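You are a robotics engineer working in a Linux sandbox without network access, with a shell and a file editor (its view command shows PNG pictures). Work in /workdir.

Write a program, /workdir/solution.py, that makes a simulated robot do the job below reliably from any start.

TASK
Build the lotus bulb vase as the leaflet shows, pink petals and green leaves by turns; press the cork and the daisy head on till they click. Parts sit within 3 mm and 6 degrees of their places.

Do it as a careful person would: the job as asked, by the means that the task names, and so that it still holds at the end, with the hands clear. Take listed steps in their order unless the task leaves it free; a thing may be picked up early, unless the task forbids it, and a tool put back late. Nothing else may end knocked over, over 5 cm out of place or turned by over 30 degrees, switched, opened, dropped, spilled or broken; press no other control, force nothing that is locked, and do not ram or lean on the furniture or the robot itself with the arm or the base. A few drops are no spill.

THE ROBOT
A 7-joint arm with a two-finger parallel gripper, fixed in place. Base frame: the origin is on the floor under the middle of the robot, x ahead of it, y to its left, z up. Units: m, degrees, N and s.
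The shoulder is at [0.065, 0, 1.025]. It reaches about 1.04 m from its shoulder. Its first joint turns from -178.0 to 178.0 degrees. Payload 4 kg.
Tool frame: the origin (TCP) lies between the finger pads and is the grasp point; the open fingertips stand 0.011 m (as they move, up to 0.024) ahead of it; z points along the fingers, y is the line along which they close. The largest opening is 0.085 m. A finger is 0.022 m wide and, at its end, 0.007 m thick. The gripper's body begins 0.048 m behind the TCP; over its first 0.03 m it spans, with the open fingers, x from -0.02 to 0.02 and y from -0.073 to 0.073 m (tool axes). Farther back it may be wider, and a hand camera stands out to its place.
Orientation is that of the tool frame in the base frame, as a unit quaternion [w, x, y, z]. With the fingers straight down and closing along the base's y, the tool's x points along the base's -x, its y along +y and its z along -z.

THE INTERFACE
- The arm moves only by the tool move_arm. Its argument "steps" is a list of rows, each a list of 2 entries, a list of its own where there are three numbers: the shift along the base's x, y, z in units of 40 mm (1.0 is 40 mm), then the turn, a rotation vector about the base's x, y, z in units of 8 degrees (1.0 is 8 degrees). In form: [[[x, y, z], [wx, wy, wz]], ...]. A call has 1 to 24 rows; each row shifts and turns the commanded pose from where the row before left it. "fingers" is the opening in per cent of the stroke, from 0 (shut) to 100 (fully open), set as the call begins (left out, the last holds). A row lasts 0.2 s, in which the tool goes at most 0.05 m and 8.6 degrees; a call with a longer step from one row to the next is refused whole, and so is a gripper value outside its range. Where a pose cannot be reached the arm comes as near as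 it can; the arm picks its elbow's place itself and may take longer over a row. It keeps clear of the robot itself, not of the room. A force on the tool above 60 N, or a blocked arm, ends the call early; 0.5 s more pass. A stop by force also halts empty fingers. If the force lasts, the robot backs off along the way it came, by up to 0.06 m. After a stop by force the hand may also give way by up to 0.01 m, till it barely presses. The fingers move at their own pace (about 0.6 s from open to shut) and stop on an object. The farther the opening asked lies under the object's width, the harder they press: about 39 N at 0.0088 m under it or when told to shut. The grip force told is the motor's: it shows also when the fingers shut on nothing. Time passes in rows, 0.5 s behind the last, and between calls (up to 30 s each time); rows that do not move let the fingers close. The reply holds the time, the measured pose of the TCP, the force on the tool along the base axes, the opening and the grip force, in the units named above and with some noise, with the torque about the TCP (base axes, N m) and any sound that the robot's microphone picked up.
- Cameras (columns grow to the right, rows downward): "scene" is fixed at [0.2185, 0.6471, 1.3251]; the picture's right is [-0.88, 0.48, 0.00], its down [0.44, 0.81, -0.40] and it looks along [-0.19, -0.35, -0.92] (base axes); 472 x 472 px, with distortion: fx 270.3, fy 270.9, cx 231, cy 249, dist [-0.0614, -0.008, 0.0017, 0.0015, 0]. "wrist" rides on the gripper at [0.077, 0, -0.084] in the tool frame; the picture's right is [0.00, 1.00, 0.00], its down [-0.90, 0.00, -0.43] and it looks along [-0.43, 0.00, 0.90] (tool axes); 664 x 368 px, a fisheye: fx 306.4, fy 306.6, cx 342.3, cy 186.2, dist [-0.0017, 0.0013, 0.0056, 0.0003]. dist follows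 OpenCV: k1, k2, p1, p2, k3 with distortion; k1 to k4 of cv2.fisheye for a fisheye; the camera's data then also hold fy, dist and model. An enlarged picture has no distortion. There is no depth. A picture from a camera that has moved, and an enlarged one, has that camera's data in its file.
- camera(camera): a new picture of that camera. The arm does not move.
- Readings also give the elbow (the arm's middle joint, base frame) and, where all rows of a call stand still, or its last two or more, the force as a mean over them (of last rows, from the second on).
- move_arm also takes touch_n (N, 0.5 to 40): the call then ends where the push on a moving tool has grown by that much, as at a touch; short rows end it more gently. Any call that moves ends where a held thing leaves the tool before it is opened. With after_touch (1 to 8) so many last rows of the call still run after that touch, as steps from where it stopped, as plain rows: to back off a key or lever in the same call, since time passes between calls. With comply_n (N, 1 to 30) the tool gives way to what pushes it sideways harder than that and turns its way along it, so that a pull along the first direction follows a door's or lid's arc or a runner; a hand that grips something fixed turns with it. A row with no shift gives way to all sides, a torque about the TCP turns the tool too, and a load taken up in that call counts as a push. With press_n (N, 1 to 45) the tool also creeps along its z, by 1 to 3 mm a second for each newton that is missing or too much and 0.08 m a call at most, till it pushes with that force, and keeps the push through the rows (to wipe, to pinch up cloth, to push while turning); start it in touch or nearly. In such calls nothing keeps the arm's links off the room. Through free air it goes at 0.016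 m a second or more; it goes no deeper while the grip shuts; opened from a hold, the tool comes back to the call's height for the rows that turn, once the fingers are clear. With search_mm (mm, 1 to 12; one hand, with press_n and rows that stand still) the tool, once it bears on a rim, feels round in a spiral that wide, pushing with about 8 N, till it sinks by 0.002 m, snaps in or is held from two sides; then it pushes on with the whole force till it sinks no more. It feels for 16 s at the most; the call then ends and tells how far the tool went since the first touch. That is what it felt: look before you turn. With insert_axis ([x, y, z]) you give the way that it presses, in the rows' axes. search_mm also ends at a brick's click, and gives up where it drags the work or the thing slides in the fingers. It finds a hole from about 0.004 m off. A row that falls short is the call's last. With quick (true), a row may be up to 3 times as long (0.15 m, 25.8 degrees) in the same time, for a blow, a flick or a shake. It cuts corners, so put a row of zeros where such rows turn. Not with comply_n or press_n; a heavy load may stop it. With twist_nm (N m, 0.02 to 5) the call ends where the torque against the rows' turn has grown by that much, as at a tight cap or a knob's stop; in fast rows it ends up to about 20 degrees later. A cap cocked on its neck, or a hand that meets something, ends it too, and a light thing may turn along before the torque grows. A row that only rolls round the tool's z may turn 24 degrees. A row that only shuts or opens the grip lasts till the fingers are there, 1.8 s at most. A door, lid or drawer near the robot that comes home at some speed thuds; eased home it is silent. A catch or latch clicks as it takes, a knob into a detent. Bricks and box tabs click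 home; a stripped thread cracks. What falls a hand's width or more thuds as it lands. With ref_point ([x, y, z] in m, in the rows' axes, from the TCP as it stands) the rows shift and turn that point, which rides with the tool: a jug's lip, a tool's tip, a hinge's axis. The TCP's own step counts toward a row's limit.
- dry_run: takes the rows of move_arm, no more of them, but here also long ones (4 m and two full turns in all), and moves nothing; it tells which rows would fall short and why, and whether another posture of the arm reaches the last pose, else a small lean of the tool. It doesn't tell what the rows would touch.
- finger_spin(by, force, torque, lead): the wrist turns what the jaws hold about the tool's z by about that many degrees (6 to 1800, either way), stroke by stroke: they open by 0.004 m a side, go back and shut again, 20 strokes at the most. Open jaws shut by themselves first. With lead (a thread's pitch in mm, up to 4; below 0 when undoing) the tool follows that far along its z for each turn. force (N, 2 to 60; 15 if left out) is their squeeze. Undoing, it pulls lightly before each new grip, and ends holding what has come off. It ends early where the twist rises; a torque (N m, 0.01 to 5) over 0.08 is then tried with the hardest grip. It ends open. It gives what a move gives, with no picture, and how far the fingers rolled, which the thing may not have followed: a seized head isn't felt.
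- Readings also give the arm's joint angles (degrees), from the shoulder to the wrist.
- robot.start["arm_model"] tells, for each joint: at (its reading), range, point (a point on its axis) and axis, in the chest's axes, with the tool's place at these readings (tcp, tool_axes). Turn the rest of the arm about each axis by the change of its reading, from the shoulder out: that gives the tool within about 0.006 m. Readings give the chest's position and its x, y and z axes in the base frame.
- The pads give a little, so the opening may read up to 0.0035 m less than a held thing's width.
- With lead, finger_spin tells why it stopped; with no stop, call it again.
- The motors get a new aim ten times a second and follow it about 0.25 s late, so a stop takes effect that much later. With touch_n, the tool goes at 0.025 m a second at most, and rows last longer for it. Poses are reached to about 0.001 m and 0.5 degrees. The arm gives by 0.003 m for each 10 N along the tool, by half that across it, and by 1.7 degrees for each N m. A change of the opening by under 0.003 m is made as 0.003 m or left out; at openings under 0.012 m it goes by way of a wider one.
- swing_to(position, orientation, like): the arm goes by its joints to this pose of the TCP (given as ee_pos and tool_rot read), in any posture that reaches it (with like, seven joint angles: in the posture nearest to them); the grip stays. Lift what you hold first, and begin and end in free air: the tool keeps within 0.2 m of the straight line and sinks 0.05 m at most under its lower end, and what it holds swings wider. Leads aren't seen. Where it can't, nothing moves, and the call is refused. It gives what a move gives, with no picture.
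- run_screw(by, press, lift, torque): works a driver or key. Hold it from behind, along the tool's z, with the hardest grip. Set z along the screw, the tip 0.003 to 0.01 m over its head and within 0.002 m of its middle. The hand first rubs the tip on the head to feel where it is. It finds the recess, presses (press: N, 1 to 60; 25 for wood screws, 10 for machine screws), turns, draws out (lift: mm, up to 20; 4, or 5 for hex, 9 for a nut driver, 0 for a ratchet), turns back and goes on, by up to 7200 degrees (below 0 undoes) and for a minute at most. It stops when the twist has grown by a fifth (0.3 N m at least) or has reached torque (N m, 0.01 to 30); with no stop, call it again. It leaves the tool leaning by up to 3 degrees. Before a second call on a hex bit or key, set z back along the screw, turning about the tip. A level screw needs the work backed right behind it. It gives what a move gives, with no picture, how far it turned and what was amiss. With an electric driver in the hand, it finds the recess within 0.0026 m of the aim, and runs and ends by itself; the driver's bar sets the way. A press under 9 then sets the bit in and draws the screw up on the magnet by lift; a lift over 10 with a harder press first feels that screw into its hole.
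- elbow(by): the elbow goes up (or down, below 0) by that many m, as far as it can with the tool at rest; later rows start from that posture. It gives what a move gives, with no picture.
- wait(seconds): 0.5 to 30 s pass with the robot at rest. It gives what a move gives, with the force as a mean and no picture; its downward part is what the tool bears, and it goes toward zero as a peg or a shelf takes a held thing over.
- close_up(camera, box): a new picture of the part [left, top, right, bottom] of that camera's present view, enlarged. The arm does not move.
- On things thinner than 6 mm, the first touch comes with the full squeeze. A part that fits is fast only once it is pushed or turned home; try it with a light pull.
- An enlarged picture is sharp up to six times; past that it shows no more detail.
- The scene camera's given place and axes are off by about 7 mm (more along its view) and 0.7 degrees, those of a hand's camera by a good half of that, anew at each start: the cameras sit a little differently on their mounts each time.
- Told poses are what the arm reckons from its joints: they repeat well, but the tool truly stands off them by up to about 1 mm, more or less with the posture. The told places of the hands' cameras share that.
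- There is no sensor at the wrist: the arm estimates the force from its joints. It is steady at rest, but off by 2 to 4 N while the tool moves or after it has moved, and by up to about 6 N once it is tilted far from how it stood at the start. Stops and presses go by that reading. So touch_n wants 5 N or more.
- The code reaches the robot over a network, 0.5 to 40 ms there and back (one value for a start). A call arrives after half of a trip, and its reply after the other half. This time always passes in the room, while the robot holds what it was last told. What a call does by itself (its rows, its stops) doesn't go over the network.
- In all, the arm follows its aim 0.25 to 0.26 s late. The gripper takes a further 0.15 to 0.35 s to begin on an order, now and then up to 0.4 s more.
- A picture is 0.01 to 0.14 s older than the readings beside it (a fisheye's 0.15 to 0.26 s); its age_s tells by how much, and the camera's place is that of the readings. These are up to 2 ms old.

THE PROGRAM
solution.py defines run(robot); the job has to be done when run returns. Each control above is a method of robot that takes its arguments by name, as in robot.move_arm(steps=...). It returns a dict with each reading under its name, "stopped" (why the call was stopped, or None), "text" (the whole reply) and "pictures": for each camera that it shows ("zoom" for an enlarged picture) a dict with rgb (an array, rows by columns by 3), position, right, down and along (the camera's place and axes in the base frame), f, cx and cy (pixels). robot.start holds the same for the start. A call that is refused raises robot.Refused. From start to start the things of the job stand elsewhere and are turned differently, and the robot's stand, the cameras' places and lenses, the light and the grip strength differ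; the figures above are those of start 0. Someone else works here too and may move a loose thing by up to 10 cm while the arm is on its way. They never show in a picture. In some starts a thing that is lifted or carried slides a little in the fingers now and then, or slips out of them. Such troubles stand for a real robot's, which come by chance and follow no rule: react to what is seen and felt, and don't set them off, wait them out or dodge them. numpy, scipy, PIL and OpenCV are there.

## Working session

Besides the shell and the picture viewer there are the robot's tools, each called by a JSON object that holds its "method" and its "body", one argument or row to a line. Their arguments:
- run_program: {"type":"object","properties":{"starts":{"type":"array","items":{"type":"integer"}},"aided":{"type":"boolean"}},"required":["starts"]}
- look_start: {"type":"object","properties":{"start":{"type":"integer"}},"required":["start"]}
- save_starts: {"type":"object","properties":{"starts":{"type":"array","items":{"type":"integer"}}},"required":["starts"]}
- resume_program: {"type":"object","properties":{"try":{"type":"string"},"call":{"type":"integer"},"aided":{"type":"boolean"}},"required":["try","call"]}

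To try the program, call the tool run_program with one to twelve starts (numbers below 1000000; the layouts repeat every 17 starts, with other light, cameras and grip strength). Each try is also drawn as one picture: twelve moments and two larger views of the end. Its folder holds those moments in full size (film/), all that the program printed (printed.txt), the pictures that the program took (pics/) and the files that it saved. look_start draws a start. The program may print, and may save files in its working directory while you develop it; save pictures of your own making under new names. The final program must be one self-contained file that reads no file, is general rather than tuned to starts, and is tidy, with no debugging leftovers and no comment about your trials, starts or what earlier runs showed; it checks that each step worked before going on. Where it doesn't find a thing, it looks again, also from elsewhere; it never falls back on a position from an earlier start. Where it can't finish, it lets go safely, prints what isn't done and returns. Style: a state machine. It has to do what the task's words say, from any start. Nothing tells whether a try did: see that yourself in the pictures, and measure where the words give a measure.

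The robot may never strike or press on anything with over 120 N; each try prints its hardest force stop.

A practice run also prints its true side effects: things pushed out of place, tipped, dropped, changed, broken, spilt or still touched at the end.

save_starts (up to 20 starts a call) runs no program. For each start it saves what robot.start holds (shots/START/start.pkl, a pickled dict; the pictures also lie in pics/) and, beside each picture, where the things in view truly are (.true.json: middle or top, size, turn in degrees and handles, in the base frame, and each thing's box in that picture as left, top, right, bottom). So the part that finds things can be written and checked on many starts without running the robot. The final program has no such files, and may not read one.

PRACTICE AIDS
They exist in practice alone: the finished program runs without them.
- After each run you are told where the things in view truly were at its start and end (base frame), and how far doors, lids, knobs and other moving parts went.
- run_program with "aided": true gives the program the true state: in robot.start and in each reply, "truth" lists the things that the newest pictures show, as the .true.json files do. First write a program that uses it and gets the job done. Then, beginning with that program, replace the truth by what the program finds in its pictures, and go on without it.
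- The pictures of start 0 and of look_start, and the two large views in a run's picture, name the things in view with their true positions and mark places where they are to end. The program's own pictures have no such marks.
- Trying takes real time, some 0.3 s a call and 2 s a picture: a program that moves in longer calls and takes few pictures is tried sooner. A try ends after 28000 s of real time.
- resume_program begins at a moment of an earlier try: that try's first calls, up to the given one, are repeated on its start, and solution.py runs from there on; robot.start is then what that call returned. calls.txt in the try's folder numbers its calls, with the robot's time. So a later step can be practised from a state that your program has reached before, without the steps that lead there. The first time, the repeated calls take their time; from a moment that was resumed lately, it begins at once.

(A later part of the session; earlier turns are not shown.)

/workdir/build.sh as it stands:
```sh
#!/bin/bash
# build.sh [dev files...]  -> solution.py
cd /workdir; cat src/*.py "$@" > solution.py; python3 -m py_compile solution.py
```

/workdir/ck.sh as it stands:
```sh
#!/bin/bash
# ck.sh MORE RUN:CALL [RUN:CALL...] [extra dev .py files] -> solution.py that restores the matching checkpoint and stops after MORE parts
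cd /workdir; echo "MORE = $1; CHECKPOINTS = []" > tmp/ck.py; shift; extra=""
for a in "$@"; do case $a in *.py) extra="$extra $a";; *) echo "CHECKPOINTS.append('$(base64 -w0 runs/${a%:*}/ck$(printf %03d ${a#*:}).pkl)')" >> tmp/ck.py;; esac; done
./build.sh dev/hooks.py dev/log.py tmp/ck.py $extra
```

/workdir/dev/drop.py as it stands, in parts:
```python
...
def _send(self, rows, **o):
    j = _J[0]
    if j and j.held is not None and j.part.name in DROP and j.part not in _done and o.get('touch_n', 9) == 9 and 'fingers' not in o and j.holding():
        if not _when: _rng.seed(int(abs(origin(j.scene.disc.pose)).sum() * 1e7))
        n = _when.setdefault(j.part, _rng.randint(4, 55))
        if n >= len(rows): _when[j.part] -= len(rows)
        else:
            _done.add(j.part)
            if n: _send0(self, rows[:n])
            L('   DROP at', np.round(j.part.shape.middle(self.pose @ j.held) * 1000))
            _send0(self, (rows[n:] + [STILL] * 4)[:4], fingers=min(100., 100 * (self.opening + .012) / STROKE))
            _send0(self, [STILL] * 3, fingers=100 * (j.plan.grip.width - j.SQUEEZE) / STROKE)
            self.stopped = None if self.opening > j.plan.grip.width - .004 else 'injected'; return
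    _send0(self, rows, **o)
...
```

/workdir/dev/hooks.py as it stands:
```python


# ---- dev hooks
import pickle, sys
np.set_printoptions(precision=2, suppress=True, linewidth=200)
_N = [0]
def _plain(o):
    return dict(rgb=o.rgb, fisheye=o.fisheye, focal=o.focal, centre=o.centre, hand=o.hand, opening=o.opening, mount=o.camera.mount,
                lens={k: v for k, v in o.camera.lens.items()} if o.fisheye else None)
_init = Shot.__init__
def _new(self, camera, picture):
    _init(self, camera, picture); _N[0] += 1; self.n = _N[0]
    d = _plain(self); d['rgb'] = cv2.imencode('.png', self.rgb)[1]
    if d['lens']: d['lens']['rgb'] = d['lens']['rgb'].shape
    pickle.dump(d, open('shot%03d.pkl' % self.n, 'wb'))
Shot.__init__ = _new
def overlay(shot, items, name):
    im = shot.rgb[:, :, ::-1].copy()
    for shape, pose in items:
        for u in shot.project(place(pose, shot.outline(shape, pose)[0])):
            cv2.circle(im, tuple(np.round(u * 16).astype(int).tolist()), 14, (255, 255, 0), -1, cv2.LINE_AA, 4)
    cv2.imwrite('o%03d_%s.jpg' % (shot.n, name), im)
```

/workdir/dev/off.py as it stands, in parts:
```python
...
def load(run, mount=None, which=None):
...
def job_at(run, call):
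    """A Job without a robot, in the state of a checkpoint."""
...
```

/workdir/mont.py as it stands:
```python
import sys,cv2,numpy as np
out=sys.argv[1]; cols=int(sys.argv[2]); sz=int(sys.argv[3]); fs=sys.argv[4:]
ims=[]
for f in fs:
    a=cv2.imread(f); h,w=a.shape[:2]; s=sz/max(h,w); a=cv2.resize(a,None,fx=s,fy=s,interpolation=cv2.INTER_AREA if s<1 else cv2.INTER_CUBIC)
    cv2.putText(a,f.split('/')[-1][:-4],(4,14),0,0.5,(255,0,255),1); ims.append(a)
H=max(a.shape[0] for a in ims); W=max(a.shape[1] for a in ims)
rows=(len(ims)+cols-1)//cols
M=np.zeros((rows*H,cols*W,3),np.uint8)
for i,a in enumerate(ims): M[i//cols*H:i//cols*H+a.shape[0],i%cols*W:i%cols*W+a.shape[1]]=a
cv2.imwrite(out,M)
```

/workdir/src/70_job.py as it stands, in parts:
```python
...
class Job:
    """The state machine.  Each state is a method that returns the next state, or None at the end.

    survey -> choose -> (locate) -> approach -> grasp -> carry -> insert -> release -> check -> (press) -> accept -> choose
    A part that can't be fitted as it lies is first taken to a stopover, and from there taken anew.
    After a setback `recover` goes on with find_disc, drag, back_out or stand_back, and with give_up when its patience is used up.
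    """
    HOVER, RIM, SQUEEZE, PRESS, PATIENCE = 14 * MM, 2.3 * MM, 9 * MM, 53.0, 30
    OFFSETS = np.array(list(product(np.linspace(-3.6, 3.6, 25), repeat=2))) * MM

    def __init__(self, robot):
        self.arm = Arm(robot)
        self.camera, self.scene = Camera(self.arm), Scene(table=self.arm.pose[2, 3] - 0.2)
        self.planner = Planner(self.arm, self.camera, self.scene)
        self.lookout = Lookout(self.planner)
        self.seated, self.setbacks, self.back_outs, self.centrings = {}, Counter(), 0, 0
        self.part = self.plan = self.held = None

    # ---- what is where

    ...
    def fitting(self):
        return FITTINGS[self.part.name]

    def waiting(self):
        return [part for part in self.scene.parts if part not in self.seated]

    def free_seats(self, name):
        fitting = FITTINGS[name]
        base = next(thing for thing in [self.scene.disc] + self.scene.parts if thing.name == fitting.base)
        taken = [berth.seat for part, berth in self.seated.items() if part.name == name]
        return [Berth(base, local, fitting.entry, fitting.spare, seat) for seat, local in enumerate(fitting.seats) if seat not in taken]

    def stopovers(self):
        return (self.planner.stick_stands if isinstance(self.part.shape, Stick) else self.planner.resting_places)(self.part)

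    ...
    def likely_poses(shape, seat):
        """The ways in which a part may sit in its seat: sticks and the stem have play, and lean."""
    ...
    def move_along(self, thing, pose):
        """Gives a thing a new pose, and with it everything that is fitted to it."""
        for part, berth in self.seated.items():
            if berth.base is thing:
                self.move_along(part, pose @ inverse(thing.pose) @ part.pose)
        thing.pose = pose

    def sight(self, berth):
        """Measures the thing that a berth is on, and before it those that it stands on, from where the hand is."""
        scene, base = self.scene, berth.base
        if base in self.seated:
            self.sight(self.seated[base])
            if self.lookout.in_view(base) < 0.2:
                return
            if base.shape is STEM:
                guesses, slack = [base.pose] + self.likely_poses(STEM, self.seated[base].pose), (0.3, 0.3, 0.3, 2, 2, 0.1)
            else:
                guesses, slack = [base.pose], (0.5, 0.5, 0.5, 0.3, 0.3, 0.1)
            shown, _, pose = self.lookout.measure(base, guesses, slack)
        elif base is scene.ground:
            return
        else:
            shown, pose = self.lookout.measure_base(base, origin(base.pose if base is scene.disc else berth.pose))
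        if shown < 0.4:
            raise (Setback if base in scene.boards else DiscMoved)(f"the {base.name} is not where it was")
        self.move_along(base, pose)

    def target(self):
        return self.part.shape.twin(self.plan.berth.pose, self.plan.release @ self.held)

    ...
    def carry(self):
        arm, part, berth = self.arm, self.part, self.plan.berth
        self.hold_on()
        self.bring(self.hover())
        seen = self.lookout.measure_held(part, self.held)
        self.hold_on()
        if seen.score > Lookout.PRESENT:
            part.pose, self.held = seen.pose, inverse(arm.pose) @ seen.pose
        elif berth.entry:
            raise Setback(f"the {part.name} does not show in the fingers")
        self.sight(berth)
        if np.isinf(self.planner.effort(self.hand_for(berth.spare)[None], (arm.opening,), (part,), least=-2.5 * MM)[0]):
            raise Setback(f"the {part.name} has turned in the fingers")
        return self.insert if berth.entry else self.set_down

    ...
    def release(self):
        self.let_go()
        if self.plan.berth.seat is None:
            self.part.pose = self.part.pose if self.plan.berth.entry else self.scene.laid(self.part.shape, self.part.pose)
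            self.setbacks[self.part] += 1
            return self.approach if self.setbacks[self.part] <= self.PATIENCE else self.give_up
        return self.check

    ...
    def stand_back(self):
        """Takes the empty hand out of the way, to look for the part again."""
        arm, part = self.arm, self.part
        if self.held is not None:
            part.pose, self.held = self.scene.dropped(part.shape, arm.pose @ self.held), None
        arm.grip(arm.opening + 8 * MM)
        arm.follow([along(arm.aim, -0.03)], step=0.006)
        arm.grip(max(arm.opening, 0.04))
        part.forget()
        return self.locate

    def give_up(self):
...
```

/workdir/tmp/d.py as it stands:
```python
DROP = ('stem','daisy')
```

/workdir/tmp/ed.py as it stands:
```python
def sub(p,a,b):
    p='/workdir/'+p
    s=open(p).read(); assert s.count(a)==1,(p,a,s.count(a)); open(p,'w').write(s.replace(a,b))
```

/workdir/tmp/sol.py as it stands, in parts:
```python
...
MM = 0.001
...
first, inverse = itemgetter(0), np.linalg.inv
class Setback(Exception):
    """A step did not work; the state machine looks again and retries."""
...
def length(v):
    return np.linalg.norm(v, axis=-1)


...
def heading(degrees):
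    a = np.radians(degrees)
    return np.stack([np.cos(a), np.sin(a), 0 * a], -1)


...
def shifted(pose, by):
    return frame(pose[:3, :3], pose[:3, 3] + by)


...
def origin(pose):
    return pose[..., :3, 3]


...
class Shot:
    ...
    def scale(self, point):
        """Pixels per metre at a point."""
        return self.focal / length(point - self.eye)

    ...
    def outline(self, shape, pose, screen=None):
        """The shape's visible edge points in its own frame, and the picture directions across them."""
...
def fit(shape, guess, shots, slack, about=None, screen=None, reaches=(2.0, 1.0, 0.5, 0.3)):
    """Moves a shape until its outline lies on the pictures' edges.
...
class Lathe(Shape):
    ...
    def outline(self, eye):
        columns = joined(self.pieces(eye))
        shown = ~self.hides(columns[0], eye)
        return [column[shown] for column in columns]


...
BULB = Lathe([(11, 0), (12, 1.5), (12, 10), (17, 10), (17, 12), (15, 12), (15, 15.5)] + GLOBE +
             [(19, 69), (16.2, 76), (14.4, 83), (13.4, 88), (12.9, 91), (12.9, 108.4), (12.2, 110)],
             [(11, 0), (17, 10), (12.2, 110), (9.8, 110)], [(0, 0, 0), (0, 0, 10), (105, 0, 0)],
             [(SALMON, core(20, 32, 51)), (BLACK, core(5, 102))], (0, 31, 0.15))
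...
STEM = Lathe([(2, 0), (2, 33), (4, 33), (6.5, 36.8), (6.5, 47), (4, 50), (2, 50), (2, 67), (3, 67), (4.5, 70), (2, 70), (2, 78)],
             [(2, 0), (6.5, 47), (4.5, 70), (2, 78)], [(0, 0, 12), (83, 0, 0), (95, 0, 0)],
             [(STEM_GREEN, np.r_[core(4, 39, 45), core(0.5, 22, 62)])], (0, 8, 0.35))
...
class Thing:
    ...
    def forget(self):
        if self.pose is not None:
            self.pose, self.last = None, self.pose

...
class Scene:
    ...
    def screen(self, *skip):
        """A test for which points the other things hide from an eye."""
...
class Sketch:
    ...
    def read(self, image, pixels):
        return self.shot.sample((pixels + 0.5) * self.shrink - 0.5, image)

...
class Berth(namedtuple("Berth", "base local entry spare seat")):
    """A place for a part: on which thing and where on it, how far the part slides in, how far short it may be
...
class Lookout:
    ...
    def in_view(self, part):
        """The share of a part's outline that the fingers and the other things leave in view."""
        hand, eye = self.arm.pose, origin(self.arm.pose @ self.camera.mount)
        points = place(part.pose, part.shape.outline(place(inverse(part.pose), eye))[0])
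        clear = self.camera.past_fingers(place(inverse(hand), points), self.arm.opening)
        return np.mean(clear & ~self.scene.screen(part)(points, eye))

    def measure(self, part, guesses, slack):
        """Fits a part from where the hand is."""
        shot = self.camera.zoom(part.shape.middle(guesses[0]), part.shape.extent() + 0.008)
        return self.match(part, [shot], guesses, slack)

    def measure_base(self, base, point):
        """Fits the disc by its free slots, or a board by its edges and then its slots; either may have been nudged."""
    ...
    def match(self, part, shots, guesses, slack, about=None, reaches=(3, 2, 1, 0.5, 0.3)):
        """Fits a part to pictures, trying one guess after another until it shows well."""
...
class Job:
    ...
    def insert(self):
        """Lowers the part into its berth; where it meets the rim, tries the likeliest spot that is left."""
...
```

View /workdir/runs/050_start63/film.png

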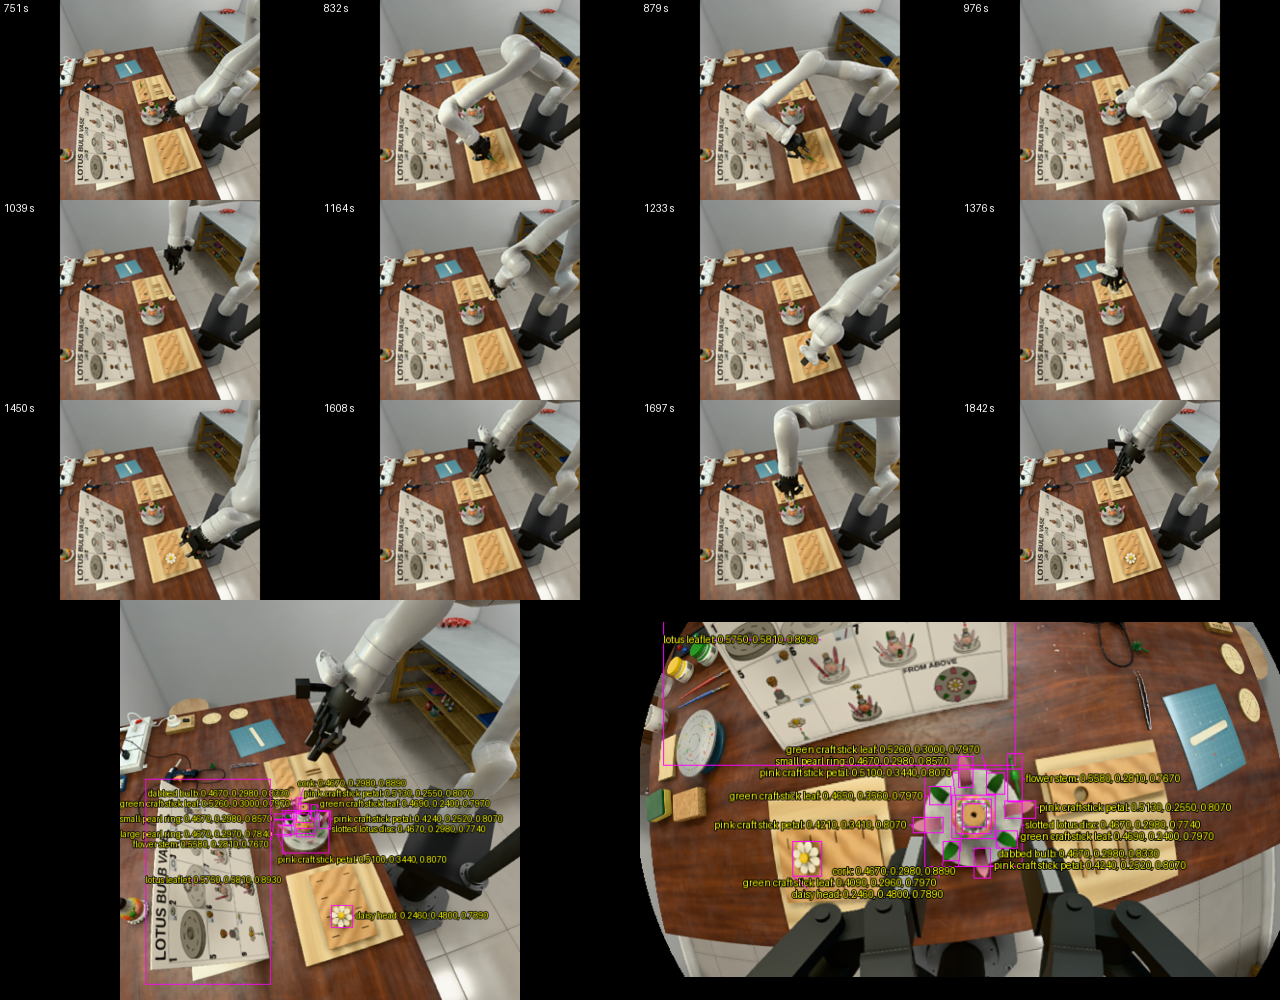

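```bash
cd /workdir; grep -E "measure (bulb|cork|stem)" runs/047_start63/log.txt runs/045_start63/log.txt | tail -14 | cut -c1-130; python3 mont.py tmp/m.jpg 3 440 runs/050_start63/o151_bulb.jpg runs/050_start63/o157_bulb.jpg $(ls runs/045_start63/o*_bulb.jpg | tail -1)
```

```text
runs/045_start63/log.txt:   measure bulb 0.81/0.61 [-0.04 -0.02 -0.05] mm [ 0. -0.  0.] deg shot 34
runs/045_start63/log.txt:   measure cork 0.83/0.97 [-0.15  0.06 -0.01] mm [ 0.1 -0.1 -0. ] deg shot 41
runs/045_start63/log.txt:   measure bulb 0.83/0.53 [-0.03 -0.03 -0.09] mm [-0.1  0.2 -0. ] deg shot 43
runs/045_start63/log.txt:   measure cork 0.75/0.90 [-0.43 -0.01  0.92] mm [ 0.3 -0.4  0. ] deg shot 44
runs/045_start63/log.txt:   measure cork 0.70/0.86 [-0.77  0.15  0.09] mm [ 0.2 -0.5  0. ] deg shot 45
runs/045_start63/log.txt:   measure stem 0.77/0.78 [-0.33  0.38  0.  ] mm [ 0.3  0.7 -0. ] deg shot 96
runs/045_start63/log.txt:   measure bulb 0.65/0.84 [0.1  0.26 0.1 ] mm [-0.1  0.  -0. ] deg shot 98
runs/045_start63/log.txt:   measure cork 0.61/0.45 [ 0.4  -0.22 -0.03] mm [ 0.  0. -0.] deg shot 99
runs/045_start63/log.txt:   measure bulb 0.68/0.84 [-0.2   0.04  0.07] mm [-0.  -0.1 -0. ] deg shot 101
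runs/045_start63/log.txt:   measure cork 0.61/0.91 [ 0.35  0.15 -0.35] mm [-0.   0.1 -0. ] deg shot 102
runs/045_start63/log.txt:   measure stem 0.66/0.81 [-0.12  0.14  0.27] mm [0.4 0.5 0. ] deg shot 103
runs/045_start63/log.txt:   measure bulb 0.69/0.83 [0.05 0.06 0.01] mm [-0.  0.  0.] deg shot 108
runs/045_start63/log.txt:   measure cork 0.59/0.84 [ 0.02 -0.04 -0.11] mm [ 0.1  0.  -0. ] deg shot 109
runs/045_start63/log.txt:   measure stem 0.78/0.79 [ 0.04  0.05 -0.  ] mm [ 0.  -0.2  0. ] deg shot 110
```

View /workdir/tmp/m.jpg

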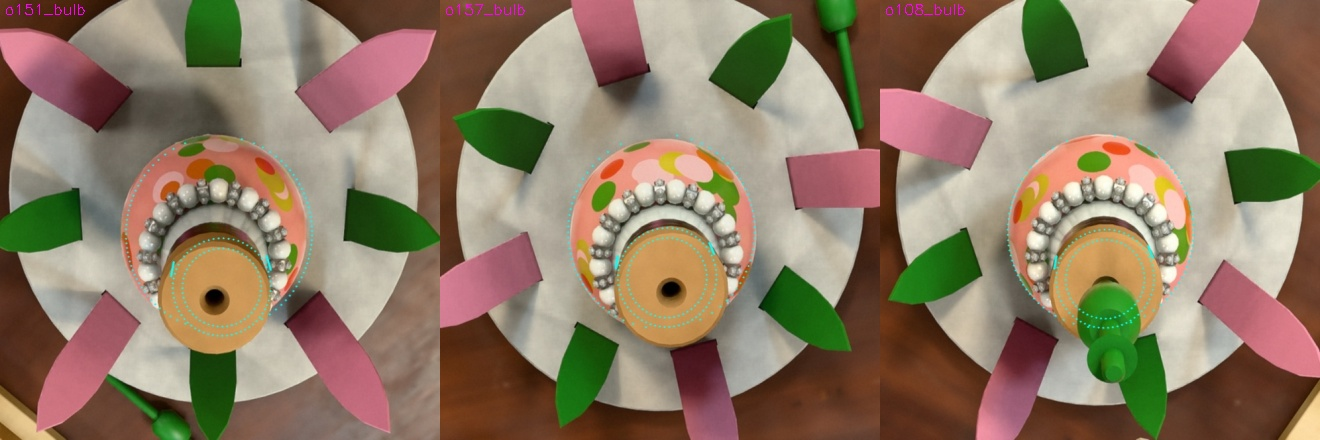

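```bash
cd /workdir; cat > tmp/h.py <<'E'
import sys,re; sys.path.insert(0,'/workdir/dev')
from off import *
rows=[]; rng=np.random.default_rng(0)
for run in sorted(glob.glob('/workdir/runs/04[25]_*')):
    st=None
    for l in open(run+'/log.txt'):
        m=re.match(r'([A-Z_]+) (.*) #(\d+)',l)
        if m: st=(m[1],m[2],int(m[3])); held=None; continue
        m=re.match(r'   measure (.*?) (\d\.\d+)/(\d\.\d+) (.*) mm .* shot (\d+)',l)
        if not m or st[0] not in('CARRY',): continue
        n=int(m[5])
        if m[1]==st[1]:
            held=pickle.load(open(run+'/held%03d.pkl'%n,'rb'))[2]; continue
        if held is None or m[1]=='stem': continue
        job=job_at(run,st[2]); s=load(run,which=[n])[n]
        job.arm.pose=s.hand; job.arm.opening=s.opening
        part=next(p for p in job.scene.parts if p.name==st[1]); part.pose=s.hand@held
        base=next(p for p in job.scene.parts if p.name==m[1])
        if job.lookout.in_view(base)<.2: continue
        ref=job.lookout.match(base,[s],[base.pose],(.5,.5,.5,.3,.3,.1)).pose
        out=[]
        off=2.5*MM*heading(rng.uniform(0,360))
        for sl,o in ((1.5,0*off),(.5,off),(1.5,off)):
            r=job.lookout.match(base,[s],[shifted(ref if o.any() else base.pose,o)],(sl,sl,.5,.3,.3,.1))
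            out.append(length((origin(r.pose)-origin(ref))[:2])*1000)
        rows.append((st[1],m[1],out))
import itertools
for k,g in itertools.groupby(sorted(rows),key=lambda r:r[:2]):
    a=np.array([r[2] for r in g]); print(k,len(a),'median',np.median(a,0),'max',a.max(0))
E
python3 tmp/h.py
```

```text
('cork', 'bulb') 12 median [0.02 2.45 2.04] max [0.3  2.58 2.61]
('daisy', 'bulb') 11 median [0.04 2.5  1.91] max [0.14 2.72 2.7 ]
('daisy', 'cork') 11 median [0.02 2.47 1.97] max [1.14 2.64 2.34]
('small ring', 'bulb') 12 median [0.02 2.44 2.05] max [0.6  2.59 2.55]
('stem', 'bulb') 11 median [0.09 2.47 1.69] max [0.59 2.6  2.98]
('stem', 'cork') 11 median [0.06 2.48 1.51] max [1.18 2.62 2.33]
```

```bash
cd /workdir; cat > tmp/h2.py <<'E'
import sys,re; sys.path.insert(0,'/workdir/dev')
from off import *
run='/workdir/runs/045_start63'
job=job_at(run,150); s=load(run,which=[43])[43]
base=job.scene.parts[1]; job.scene.parts[3].pose=s.hand@pickle.load(open(run+'/held041.pkl','rb'))[2]
scr=job.scene.screen(base)
print(len(s.outline(BULB,base.pose,scr)[0]), s.scale(origin(base.pose))*MM)
for R in ((3,),(3,2),(3,2,1),(3,2,1,.5,.3),(4,4,3,2,1,.5,.3)):
  for sl in (1.5,4):
    p,sup=fit(BULB,shifted(base.pose,[2.5*MM,0,0]),[s],(sl,sl,.5,.3,.3,.1),None,scr,R); print(R,sl,(origin(p)-origin(base.pose))*1000,'%.2f'%sup)
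E
python3 tmp/h2.py
```

```text
243 3.7796014876287893
(3,) 1.5 [ 2.24 -0.33  0.03] 0.11
(3,) 4 [ 2.2  -0.39  0.02] 0.12
(3, 2) 1.5 [ 2.31 -0.44  0.02] 0.16
(3, 2) 4 [ 2.26 -0.51  0.02] 0.17
(3, 2, 1) 1.5 [ 2.27 -0.43  0.02] 0.19
(3, 2, 1) 4 [ 2.28 -0.54 -0.  ] 0.18
(3, 2, 1, 0.5, 0.3) 1.5 [ 2.34 -0.41 -0.  ] 0.19
(3, 2, 1, 0.5, 0.3) 4 [ 2.23 -0.64 -0.02] 0.18
(4, 4, 3, 2, 1, 0.5, 0.3) 1.5 [ 2.36 -0.49 -0.03] 0.21
(4, 4, 3, 2, 1, 0.5, 0.3) 4 [0.14 0.24 0.06] 0.53
```

```bash
cd /workdir; sed -i 's/for sl,o in ((1.5,0\*off),(.5,off),(1.5,off)):/for sl,o in ((.5,0*off),(.5,off),(.5,1.5*off)):/; s/\[shifted(ref if o.any() else base.pose,o)\]/[shifted(ref if o.any() else base.pose,o+q*MM) for q in np.r_[[[0,0,0]],1.5*heading(np.arange(0,360,60)),3*heading(np.arange(0,360,30))]]/' tmp/h.py; time python3 tmp/h.py
```

```text
('cork', 'bulb') 12 median [0.   0.19 0.32] max [0.   0.88 0.94]
('daisy', 'bulb') 11 median [0.   0.13 0.35] max [0.26 0.35 1.04]
('daisy', 'cork') 11 median [0.   0.09 1.29] max [0.99 2.65 4.92]
('small ring', 'bulb') 12 median [0.   0.21 0.13] max [0.7  0.5  0.83]
('stem', 'bulb') 11 median [0.   0.16 0.35] max [0.59 0.64 1.  ]
('stem', 'cork') 11 median [0.   0.13 0.65] max [1.5  1.19 1.36]
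real	2m31.572s
user	4m4.279s
sys	0m1.750s
```

```bash
cd /workdir; cat > tmp/e1.py <<'E'
import sys; sys.path.insert(0,'/workdir/tmp')
from ed import sub
s=open('/workdir/src/70_job.py').read()
a=s.index('    def sight(self, berth):'); b=s.index('    def target(self):')
sub('src/70_job.py',s[a:b],'''    def sight(self, base, point, needed=True):
        """Measures a thing near a point, and before it those that it stands on, as far as they show from where the hand is."""
        scene, lookout = self.scene, self.lookout
        if base is scene.ground:
            return
        if base in self.seated:
            in_view = lookout.in_view(base) > 0.2
            self.sight(self.seated[base].base, point, needed and not in_view)
            if not in_view:
                return
            guesses, slack = [base.pose], (0.5, 0.5, 0.5, 0.3, 0.3, 0.1)
            if base.shape is BULB:
                guesses += [shifted(base.pose, nudge) for nudge in self.NUDGES]
            if base.shape is STEM:
                guesses, slack = guesses + self.likely_poses(STEM, self.seated[base].pose), (0.3, 0.3, 0.3, 2, 2, 0.1)
            shown, _, pose = lookout.measure(base, guesses, slack)
        else:
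            shown, pose = lookout.measure_base(base, origin(base.pose) if base is scene.disc else point)
        if shown > 0.4:
            self.move_along(base, pose)
        elif base.shape is STEM and self.back_outs:
            del self.seated[base]
            base.forget()
            raise Setback("the stem has come out")
        elif needed:
            raise (Setback if base in scene.boards else DiscMoved)(f"the {base.name} is not where it was")

''')
sub('src/70_job.py','''        self.sight(berth)
        if np.isinf''','''        self.sight(berth.base, origin(berth.pose))
        if np.isinf''')
sub('src/70_job.py','''            self.sight(berth)
        seats =''','''            self.sight(berth.base, origin(berth.pose))
        seats =''')
sub('src/70_job.py','''repeat=2))) * MM

''','''repeat=2))) * MM
    NUDGES = np.r_[1.5 * heading(np.arange(0, 360, 60)), 3 * heading(np.arange(0, 360, 30))] * MM

''')
sub('src/70_job.py','''        taken = [berth.seat for part, berth in self.seated.items() if part.name == name]
        return [Berth(base, local, fitting.entry, fitting.spare, seat) for seat, local in enumerate(fitting.seats) if seat not in taken]
''','''        taken = [berth.seat for part, berth in self.seated.items() if part.name == name]
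        return [Berth(base, local, fitting.entry, fitting.spare, seat) for seat, local in enumerate(fitting.seats)
                if seat not in taken and base.pose is not None]
''')
sub('src/70_job.py','''    def stopovers(self):''','''    def in_turn(self, state):
        """This state, unless an earlier part has to be fitted again first."""
        return state if self.waiting()[0].name == self.part.name else self.choose

    def stopovers(self):''')
sub('src/70_job.py','''            return self.approach if self.setbacks''','''            return self.in_turn(self.approach) if self.setbacks''')
sub('src/70_job.py','''        part.forget()
        return self.locate
''','''        part.forget()
        return self.in_turn(self.locate)
''')
E
python3 tmp/e1.py; ./ck.sh 2 047_start63:605; grep -n "daisy" runs/050_start63/log.txt | head -3 | cut -c1-120
```

```text
2:APPROACH daisy #607 cpu 1
4:   confirm daisy False 0.00/0.00 [502.5 120.4 779.1] tilt 180.0 moved [0. 0. 0.] shot 139
5:RECOVER daisy #614 cpu 7 the daisy is not where it was
```

{"method": "resume_program", "body": {
  "try": "047_start63",
  "call": 605
}}

```text
start 63: the program crashed; ended at 1205 s after 69 calls; force stops 0; side effects: lotus bloom is still touched; picture: runs/051_start63/film.png
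truly, at the start (base frame, m): slotted lotus disc middle [0.467, 0.298, 0.774], turned 137.0 degrees; pink craft stick petal middle [0.181, 0.47, 0.812], turned 46.0 degrees; green craft stick leaf middle [0.252, 0.401, 0.801], turned 46.0 degrees; pink craft stick petal middle [0.273, 0.492, 0.812], turned 46.0 degrees; green craft stick leaf middle [0.216, 0.436, 0.801], turned 46.0 degrees; pink craft stick petal middle [0.289, 0.365, 0.812], turned 46.0 degrees; green craft stick leaf middle [0.236, 0.529, 0.801], turned 46.0 degrees; pink craft stick petal middle [0.345, 0.422, 0.812], turned 46.0 degrees; green craft stick leaf middle [0.307, 0.459, 0.801], turned 46.0 degrees; large pearl ring middle [0.524, 0.105, 0.779], turned -42.0 degrees; dabbed bulb middle [0.598, 0.179, 0.825], turned -42.0 degrees; small pearl ring middle [0.576, 0.058, 0.778], turned -42.0 degrees; flower stem middle [0.66, 0.144, 0.807], turned -42.0 degrees; cork middle [0.669, 0.204, 0.779], turned 31.0 degrees; daisy head middle [0.423, 0.103, 0.771], turned -7.0 degrees; trimmings board middle [0.603, 0.095, 0.77], turned -42.0 degrees
truly, at the end (base frame, m): slotted lotus disc middle [0.467, 0.298, 0.774], turned 137.0 degrees; pink craft stick petal middle [0.424, 0.252, 0.807], turned 137.0 degrees; green craft stick leaf middle [0.526, 0.3, 0.797], turned 92.0 degrees; pink craft stick petal middle [0.421, 0.341, 0.807], turned 47.0 degrees; green craft stick leaf middle [0.409, 0.296, 0.797], turned 92.0 degrees; pink craft stick petal middle [0.51, 0.344, 0.807], turned -43.0 degrees; green craft stick leaf middle [0.469, 0.24, 0.797], turned -178.0 degrees; pink craft stick petal middle [0.513, 0.255, 0.807], turned -133.0 degrees; green craft stick leaf middle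 [0.465, 0.356, 0.797], turned 2.0 degrees; large pearl ring middle [0.467, 0.297, 0.784], turned -36.0 degrees; dabbed bulb middle [0.467, 0.298, 0.833], turned -26.0 degrees; small pearl ring middle [0.467, 0.298, 0.857], turned -58.0 degrees; flower stem middle [0.558, 0.281, 0.767], turned -41.0 degrees; cork middle [0.467, 0.298, 0.889], turned 95.0 degrees; daisy head middle [0.439, 0.282, 0.985], turned -118.0 degrees; petal board middle [0.261, 0.448, 0.769], turned -44.0 degrees
614 Setback: the daisy is not where it was
659 Setback: the stem is not where it was
674 Traceback (most recent call last):
  File "solution.py", line 2225, in run
    state = state()
  File "solution.py", line 2335, in g
    r = f(self, *a)
  File "solution.py", line 1985, in carry
    self.sight(berth.base, origin(berth.pose))
    ~~~~~~~~~~^^^^^^^^^^^^^^^^^^^^^^^^^^^^^^^^
  File "solution.py", line 1869, in sight
    raise Setback("the stem has come out")
<run_path>.Setback: the stem has come out

During handling of the above exception, another exception occurred:

Traceback (most recent call last):
  File "solution.py", line 2353, in run
    _run0(_Spy(robot)); print('calls', _C[0], 'shots', _N[0], 'cpu %.0f' % _time.process_time())
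    ~~~~~^^^^^^^^^^^^^
  File "solution.py", line 2227, in run
    state = job.recover(state, trouble)
  File "solution.py", line 2333, in g
    if name in ('release', 'recover') and self.plan is not None and self.held is not None: L('   short %.2f' % (self.offset()[2] * 1000))
                                                                                                                ~~~~~~~~~~~^^
  File "solution.py", line 1889, in offset
    return origin(inverse(self.target()) @ self.arm.pose @ self.held)
                          ~~~~~~~~~~~^^
  File "solution.py", line 1874, in target
    return self.part.shape.twin(self.plan.berth.pose, self.plan.release @ self.held)
                                ^^^^^^^^^^^^^^^^^^^^
  File "solution.py", line 1290, in pose
    return self.base.pose @ self.local
           ~~~~~~~~~~~~~~~^~~~~~~~~~~~
ValueError: matmul: Input operand 0 does not have enough dimensions (has 0, gufunc core with signature (n?,k),(k,m?)->(n?,m?) requires 1)
```

```bash
cd /workdir; sed -i "s/and self.plan is not None and self.held is not None: L('   short/and self.plan is not None and self.held is not None and self.plan.berth.base.pose is not None: L('   short/" dev/log.py; ./ck.sh 1 047_start63:605
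```

```text
(no output)
```

{"method": "resume_program", "body": {
  "try": "047_start63",
  "call": 605
}}

```text
start 63: the program ran to its end; ended at 1574 s after 231 calls; force stops 0; side effects: none; picture: runs/052_start63/film.png
truly, at the start (base frame, m): slotted lotus disc middle [0.467, 0.298, 0.774], turned 137.0 degrees; pink craft stick petal middle [0.181, 0.47, 0.812], turned 46.0 degrees; green craft stick leaf middle [0.252, 0.401, 0.801], turned 46.0 degrees; pink craft stick petal middle [0.273, 0.492, 0.812], turned 46.0 degrees; green craft stick leaf middle [0.216, 0.436, 0.801], turned 46.0 degrees; pink craft stick petal middle [0.289, 0.365, 0.812], turned 46.0 degrees; green craft stick leaf middle [0.236, 0.529, 0.801], turned 46.0 degrees; pink craft stick petal middle [0.345, 0.422, 0.812], turned 46.0 degrees; green craft stick leaf middle [0.307, 0.459, 0.801], turned 46.0 degrees; large pearl ring middle [0.524, 0.105, 0.779], turned -42.0 degrees; dabbed bulb middle [0.598, 0.179, 0.825], turned -42.0 degrees; small pearl ring middle [0.576, 0.058, 0.778], turned -42.0 degrees; flower stem middle [0.66, 0.144, 0.807], turned -42.0 degrees; cork middle [0.669, 0.204, 0.779], turned 31.0 degrees; daisy head middle [0.423, 0.103, 0.771], turned -7.0 degrees; trimmings board middle [0.603, 0.095, 0.77], turned -42.0 degrees
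truly, at the end (base frame, m): slotted lotus disc middle [0.467, 0.298, 0.774], turned 137.0 degrees; pink craft stick petal middle [0.424, 0.252, 0.807], turned 137.0 degrees; green craft stick leaf middle [0.526, 0.3, 0.797], turned 92.0 degrees; pink craft stick petal middle [0.421, 0.341, 0.807], turned 47.0 degrees; green craft stick leaf middle [0.409, 0.296, 0.797], turned 92.0 degrees; pink craft stick petal middle [0.51, 0.344, 0.807], turned -43.0 degrees; green craft stick leaf middle [0.469, 0.24, 0.797], turned -178.0 degrees; pink craft stick petal middle [0.513, 0.255, 0.807], turned -133.0 degrees; green craft stick leaf middle [0.465, 0.356, 0.797], turned 2.0 degrees; large pearl ring middle [0.467, 0.297, 0.784], turned -36.0 degrees; dabbed bulb middle [0.467, 0.298, 0.833], turned -26.0 degrees; small pearl ring middle [0.467, 0.298, 0.857], turned -58.0 degrees; flower stem middle [0.467, 0.298, 0.921], turned 164.0 degrees; cork middle [0.467, 0.298, 0.889], turned 95.0 degrees; daisy head middle [0.467, 0.298, 0.963], turned -73.0 degrees; lotus leaflet middle [0.575, 0.581, 0.893], turned -43.0 degrees
614 Setback: the daisy is not where it was
659 Setback: the stem is not where it was
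674 Setback: the stem has come out
705 Setback: there is no way to move the stem
790 Setback: the daisy is not where it was
The vase is built.
calls 836 shots 198 cpu 170
```

```bash
cd /workdir; printf "DROP = ('large ring','bulb','small ring','cork')\nSTOP_AFTER = 4\n" > tmp/d.py; sed -i 's/_rng.randint(4, 55)/_rng.randint(8, 34)/' dev/drop.py; ./build.sh dev/hooks.py dev/log.py tmp/d.py dev/drop.py
```

```text
(no output)
```

{"method": "run_program", "body": {
  "starts": [68,72,73,74]
}}

```text
start 68: the program ran to its end; ended at 622 s after 324 calls; force stops 0; side effects: none; picture: runs/053_start68/film.png
truly, at the start (base frame, m): slotted lotus disc middle [0.408, 0.462, 0.774], turned 140.0 degrees; pink craft stick petal middle [0.111, 0.598, 0.812], turned 48.0 degrees; green craft stick leaf middle [0.184, 0.532, 0.801], turned 48.0 degrees; pink craft stick petal middle [0.202, 0.624, 0.812], turned 48.0 degrees; green craft stick leaf middle [0.147, 0.566, 0.801], turned 48.0 degrees; pink craft stick petal middle [0.223, 0.497, 0.812], turned 48.0 degrees; green craft stick leaf middle [0.163, 0.659, 0.801], turned 48.0 degrees; pink craft stick petal middle [0.276, 0.557, 0.812], turned 48.0 degrees; green craft stick leaf middle [0.237, 0.592, 0.801], turned 48.0 degrees; large pearl ring middle [0.46, 0.269, 0.779], turned -45.0 degrees; dabbed bulb middle [0.566, 0.405, 0.823], turned 107.0 degrees; small pearl ring middle [0.509, 0.219, 0.778], turned -45.0 degrees; flower stem middle [0.598, 0.301, 0.807], turned -45.0 degrees; cork middle [0.663, 0.171, 0.772], turned 66.0 degrees; daisy head middle [0.435, 0.157, 0.775], turned 100.0 degrees; trimmings board middle [0.537, 0.255, 0.77], turned -45.0 degrees
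truly, at the end (base frame, m): slotted lotus disc middle [0.408, 0.462, 0.774], turned 140.0 degrees; pink craft stick petal middle [0.111, 0.598, 0.812], turned 48.0 degrees; green craft stick leaf middle [0.184, 0.532, 0.801], turned 48.0 degrees; pink craft stick petal middle [0.202, 0.624, 0.812], turned 48.0 degrees; green craft stick leaf middle [0.147, 0.566, 0.801], turned 48.0 degrees; pink craft stick petal middle [0.223, 0.497, 0.812], turned 48.0 degrees; green craft stick leaf middle [0.163, 0.659, 0.801], turned 48.0 degrees; pink craft stick petal middle [0.276, 0.557, 0.812], turned 48.0 degrees; green craft stick leaf middle [0.237, 0.592, 0.801], turned 48.0 degrees; large pearl ring middle [0.408, 0.462, 0.784], turned 32.0 degrees; dabbed bulb middle [0.408, 0.461, 0.833], turned -109.0 degrees; small pearl ring middle [0.408, 0.461, 0.857], turned 31.0 degrees; flower stem middle [0.598, 0.301, 0.807], turned -45.0 degrees; cork middle [0.408, 0.461, 0.889], turned 162.0 degrees; daisy head middle [0.435, 0.157, 0.775], turned 100.0 degrees; lotus leaflet middle [0.57, 0.675, 0.893], turned -45.0 degrees
truly, parts that move: tweezers arm turns from 0 (shut) to 4 (open) degrees: -0 at the start, -0 to -0 on the way, -0 at the end
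Not done: petal, petal, petal, petal, leaf, leaf, leaf, leaf, stem, daisy.
calls 324 shots 67 cpu 128

start 72: the program ran to its end; ended at 1310 s after 643 calls; force stops 0; side effects: none; picture: runs/053_start72/film.png
truly, at the start (base frame, m): slotted lotus disc middle [0.42, 0.47, 0.774], turned -47.0 degrees; pink craft stick petal middle [0.155, 0.682, 0.812], turned 34.0 degrees; green craft stick leaf middle [0.21, 0.601, 0.801], turned 34.0 degrees; pink craft stick petal middle [0.25, 0.686, 0.812], turned 34.0 degrees; green craft stick leaf middle [0.182, 0.642, 0.801], turned 34.0 degrees; pink craft stick petal middle [0.239, 0.558, 0.812], turned 34.0 degrees; green craft stick leaf middle [0.22, 0.729, 0.801], turned 34.0 degrees; pink craft stick petal middle [0.306, 0.603, 0.812], turned 34.0 degrees; green craft stick leaf middle [0.277, 0.646, 0.801], turned 34.0 degrees; large pearl ring middle [0.479, 0.307, 0.779], turned -48.0 degrees; dabbed bulb middle [0.56, 0.374, 0.825], turned -48.0 degrees; small pearl ring middle [0.526, 0.255, 0.778], turned -48.0 degrees; flower stem middle [0.618, 0.332, 0.807], turned -48.0 degrees; cork middle [0.553, 0.141, 0.779], turned -14.0 degrees; daisy head middle [0.718, 0.334, 0.771], turned -32.0 degrees; trimmings board middle [0.556, 0.289, 0.77], turned -48.0 degrees
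truly, at the end (base frame, m): slotted lotus disc middle [0.42, 0.47, 0.774], turned -47.0 degrees; pink craft stick petal middle [0.155, 0.682, 0.812], turned 34.0 degrees; green craft stick leaf middle [0.21, 0.601, 0.801], turned 34.0 degrees; pink craft stick petal middle [0.25, 0.686, 0.812], turned 34.0 degrees; green craft stick leaf middle [0.182, 0.642, 0.801], turned 34.0 degrees; pink craft stick petal middle [0.239, 0.558, 0.812], turned 34.0 degrees; green craft stick leaf middle [0.22, 0.729, 0.801], turned 34.0 degrees; pink craft stick petal middle [0.306, 0.603, 0.812], turned 34.0 degrees; green craft stick leaf middle [0.277, 0.646, 0.801], turned 34.0 degrees; dabbed bulb middle [0.42, 0.471, 0.833], turned -23.0 degrees; small pearl ring middle [0.42, 0.471, 0.857], turned -75.0 degrees; flower stem middle [0.618, 0.332, 0.807], turned -48.0 degrees; cork middle [0.42, 0.471, 0.89], turned 26.0 degrees; daisy head middle [0.718, 0.334, 0.771], turned -32.0 degrees; trimmings board middle [0.556, 0.289, 0.77], turned -48.0 degrees
truly, parts that move: tweezers arm turns from 0 (shut) to 4 (open) degrees: -0 at the start, -0 to -0 on the way, -0 at the end
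Not done: cork, petal, petal, petal, petal, leaf, leaf, leaf, leaf, stem, daisy.
calls 643 shots 180 cpu 295

start 73: the program ran to its end; ended at 1043 s after 533 calls; force stops 0; side effects: none; picture: runs/053_start73/film.png
truly, at the start (base frame, m): slotted lotus disc middle [0.506, 0.338, 0.774], turned -49.0 degrees; pink craft stick petal middle [0.206, 0.471, 0.812], turned 51.0 degrees; green craft stick leaf middle [0.282, 0.41, 0.801], turned 51.0 degrees; pink craft stick petal middle [0.295, 0.502, 0.812], turned 51.0 degrees; green craft stick leaf middle [0.243, 0.441, 0.801], turned 51.0 degrees; pink craft stick petal middle [0.323, 0.377, 0.812], turned 51.0 degrees; green craft stick leaf middle [0.255, 0.535, 0.801], turned 51.0 degrees; pink craft stick petal middle [0.373, 0.439, 0.812], turned 51.0 degrees; green craft stick leaf middle [0.333, 0.472, 0.801], turned 51.0 degrees; large pearl ring middle [0.524, 0.121, 0.779], turned -46.0 degrees; dabbed bulb middle [0.602, 0.191, 0.825], turned -46.0 degrees; small pearl ring middle [0.572, 0.071, 0.778], turned -46.0 degrees; flower stem middle [0.662, 0.151, 0.807], turned -46.0 degrees; cork middle [0.584, -0.014, 0.779], turned -67.0 degrees; daisy head middle [0.65, 0.048, 0.779], turned -46.0 degrees; petal board middle [0.288, 0.457, 0.769], turned -39.0 degrees
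truly, at the end (base frame, m): slotted lotus disc middle [0.506, 0.338, 0.774], turned -49.0 degrees; pink craft stick petal middle [0.206, 0.471, 0.812], turned 51.0 degrees; green craft stick leaf middle [0.282, 0.41, 0.801], turned 51.0 degrees; pink craft stick petal middle [0.295, 0.502, 0.812], turned 51.0 degrees; green craft stick leaf middle [0.243, 0.441, 0.801], turned 51.0 degrees; pink craft stick petal middle [0.323, 0.377, 0.812], turned 51.0 degrees; green craft stick leaf middle [0.255, 0.535, 0.801], turned 51.0 degrees; pink craft stick petal middle [0.373, 0.439, 0.812], turned 51.0 degrees; green craft stick leaf middle [0.333, 0.472, 0.801], turned 51.0 degrees; large pearl ring middle [0.506, 0.338, 0.784], turned -30.0 degrees; dabbed bulb middle [0.506, 0.339, 0.833], turned 169.0 degrees; small pearl ring middle [0.506, 0.339, 0.857], turned 69.0 degrees; flower stem middle [0.662, 0.151, 0.807], turned -46.0 degrees; cork middle [0.584, -0.013, 0.779], turned -67.0 degrees; daisy head middle [0.65, 0.048, 0.779], turned -46.0 degrees; lotus leaflet middle [0.622, 0.532, 0.893], turned -41.0 degrees
truly, parts that move: tweezers arm turns from 0 (shut) to 4 (open) degrees: -0 at the start, -0 to -0 on the way, -0 at the end; turntable plate turns from 0 (shut) to 360 (open) degrees: -0 at the start, -0 to -0 on the way, -0 at the end
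Not done: small ring, cork, petal, petal, petal, petal, leaf, leaf, leaf, leaf, stem, daisy.
calls 533 shots 138 cpu 157

start 74: the program ran to its end; ended at 563 s after 294 calls; force stops 0; side effects: none; picture: runs/053_start74/film.png
truly, at the start (base frame, m): slotted lotus disc middle [0.461, 0.296, 0.774], turned -49.0 degrees; pink craft stick petal middle [0.193, 0.478, 0.812], turned 55.0 degrees; green craft stick leaf middle [0.274, 0.422, 0.801], turned 55.0 degrees; pink craft stick petal middle [0.28, 0.515, 0.812], turned 55.0 degrees; green craft stick leaf middle [0.232, 0.451, 0.801], turned 55.0 degrees; pink craft stick petal middle [0.316, 0.393, 0.812], turned 55.0 degrees; green craft stick leaf middle [0.237, 0.545, 0.801], turned 55.0 degrees; pink craft stick petal middle [0.362, 0.458, 0.812], turned 55.0 degrees; green craft stick leaf middle [0.319, 0.488, 0.801], turned 55.0 degrees; large pearl ring middle [0.527, 0.141, 0.779], turned -46.0 degrees; dabbed bulb middle [0.607, 0.21, 0.825], turned -46.0 degrees; small pearl ring middle [0.575, 0.09, 0.778], turned -46.0 degrees; flower stem middle [0.666, 0.17, 0.807], turned -46.0 degrees; cork middle [0.761, 0.136, 0.779], turned 72.0 degrees; daisy head middle [0.73, 0.198, 0.775], turned -53.0 degrees; trimmings board middle [0.604, 0.125, 0.77], turned -46.0 degrees
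truly, at the end (base frame, m): slotted lotus disc middle [0.461, 0.296, 0.774], turned -49.0 degrees; pink craft stick petal middle [0.193, 0.478, 0.812], turned 55.0 degrees; green craft stick leaf middle [0.274, 0.422, 0.801], turned 55.0 degrees; pink craft stick petal middle [0.28, 0.515, 0.812], turned 55.0 degrees; green craft stick leaf middle [0.232, 0.451, 0.801], turned 55.0 degrees; pink craft stick petal middle [0.316, 0.393, 0.812], turned 55.0 degrees; green craft stick leaf middle [0.237, 0.545, 0.801], turned 55.0 degrees; pink craft stick petal middle [0.362, 0.458, 0.812], turned 55.0 degrees; green craft stick leaf middle [0.319, 0.488, 0.801], turned 55.0 degrees; large pearl ring middle [0.46, 0.296, 0.784], turned -77.0 degrees; dabbed bulb middle [0.461, 0.296, 0.833], turned -35.0 degrees; small pearl ring middle [0.461, 0.296, 0.857], turned -16.0 degrees; flower stem middle [0.666, 0.17, 0.807], turned -46.0 degrees; cork middle [0.461, 0.296, 0.889], turned 84.0 degrees; daisy head middle [0.73, 0.198, 0.775], turned -53.0 degrees; trimmings board middle [0.604, 0.125, 0.77], turned -46.0 degrees
truly, parts that move: tweezers arm turns from 0 (shut) to 4 (open) degrees: -0 at the start, -0 to -0 on the way, -0 at the end
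Not done: petal, petal, petal, petal, leaf, leaf, leaf, leaf, stem, daisy.
calls 294 shots 66 cpu 136
```

```bash
cd /workdir; python3 story.py 053_start68 053_start72 053_start73 053_start74 | cut -c1-420
```

```text
== 053_start68
large ring #49: p0/0>disc DROP [409 461 805] !66 SLIP; st 0.76/0.49 [408 461 783] t1
bulb #79: p0/0>disc DROP [407 464 860] !95 SLIP; st 0.64/0.87 [378 341 786] t104 st 0.86/0.69 [377 341 786] t104
bulb #117: p40/66>disc
small ring #147: p0/0>bulb DROP [425 440 902] st-NO 0.25/0.46 [409 460 791 ] t1 st 0.96/0.62 [517 444 762] t1
small ring #190: p0/0>bulb
cork #217: p20/47>bulb DROP [509 388 890] st 0.90/0.75 [492 434 771] t67 st 0.89/0.77 [492 434 771] t67
cork #253: p40/27>bulb PRESS
== 053_start72
large ring #47: p0/0>disc DROP [423 473 815] !63 SLIP; st 0.78/0.53 [420 469 783] t1
bulb #76: p0/0>disc DROP [420 470 855] !96 SLIP; st 0.82/0.57 [419 469 833 ] t0
small ring #108: p0/0>bulb DROP [514 295 903] st 0.88/0.61 [470 393 777] t18 st 0.90/0.64 [470 393 777] t18
small ring #142: p0/18>bulb
cork #174: p0/0>bulb DROP [421 462 908] !195 SLIP; st-NO 0.16/0.55 [412 459 796] t122 st-NO 0.24/0.21 [151 615 783] t64 st-NO 0.14/0.32 [325 600 779] t99 st-NO 0.44/0.37 [559 373 774] t162 st-NO 0.27/0.14 [165 673 779 ] t67 st-NO 0.44/0.25 [165 642 768] t95 !392 is nowhere to be seen; st-NO 0.12/0.58 [427 457 801] t150 st-NO 0.20/0.38 [177 613 772] t180 st-NO 0.30/0.15 [186 622 779] t48 st-NO 0.32/0.22 [304 631 777] 
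== 053_start73
large ring #47: p0/0>disc DROP [505 338 801] !68 SLIP; st 0.76/0.52 [505 337 783] t1
bulb #82: p0/0>disc DROP [504 338 859] !98 SLIP; st-NO 0.19/0.13 [501 336 837] t44 st 0.78/0.54 [761 276 785] t104
bulb #135: p100/15>table conf-NO !160 is not where it was; st 0.72/0.65 [545 182 792] t112
bulb #173: p70/42>disc
small ring #214: p0/0>bulb DROP [508 345 915] !234 SLIP; st-NO 0.29/0.54 [515 339 780] t50 st-NO 0.69/0.27 [588 443 754] t67 !387 small ring is nowhere to b; st-NO 0.31/0.51 [507 337 790] t1 !530 small ring is nowhere to b; GIVE_UP
== 053_start74
large ring #46: p0/0>disc DROP [459 294 810] !62 SLIP; st 0.79/0.43 [460 295 784] t1
bulb #75: p0/0>disc DROP [458 295 860] !93 SLIP; st 0.81/0.51 [460 296 833] t0
small ring #105: p0/0>bulb DROP [574 89 842] st 0.81/0.60 [574 89 779 ] t1 st 0.76/0.67 [574 89 779] t1
small ring #141: p0/0>bulb
cork #174: st 0.74/0.58 [760 135 780 ] t2
cork #184: p10/10>bulb DROP [686 195 906] st 0.69/0.50 [640 224 791] t2 st 0.65/0.62 [640 225 792] t0
cork #220: conf-NO !224 is not where it was; st 0.66/0.69 [630 186 791] t0 st 0.69/0.68 [630 187 791] t0
cork #247: p0/0>bulb PRESS
```

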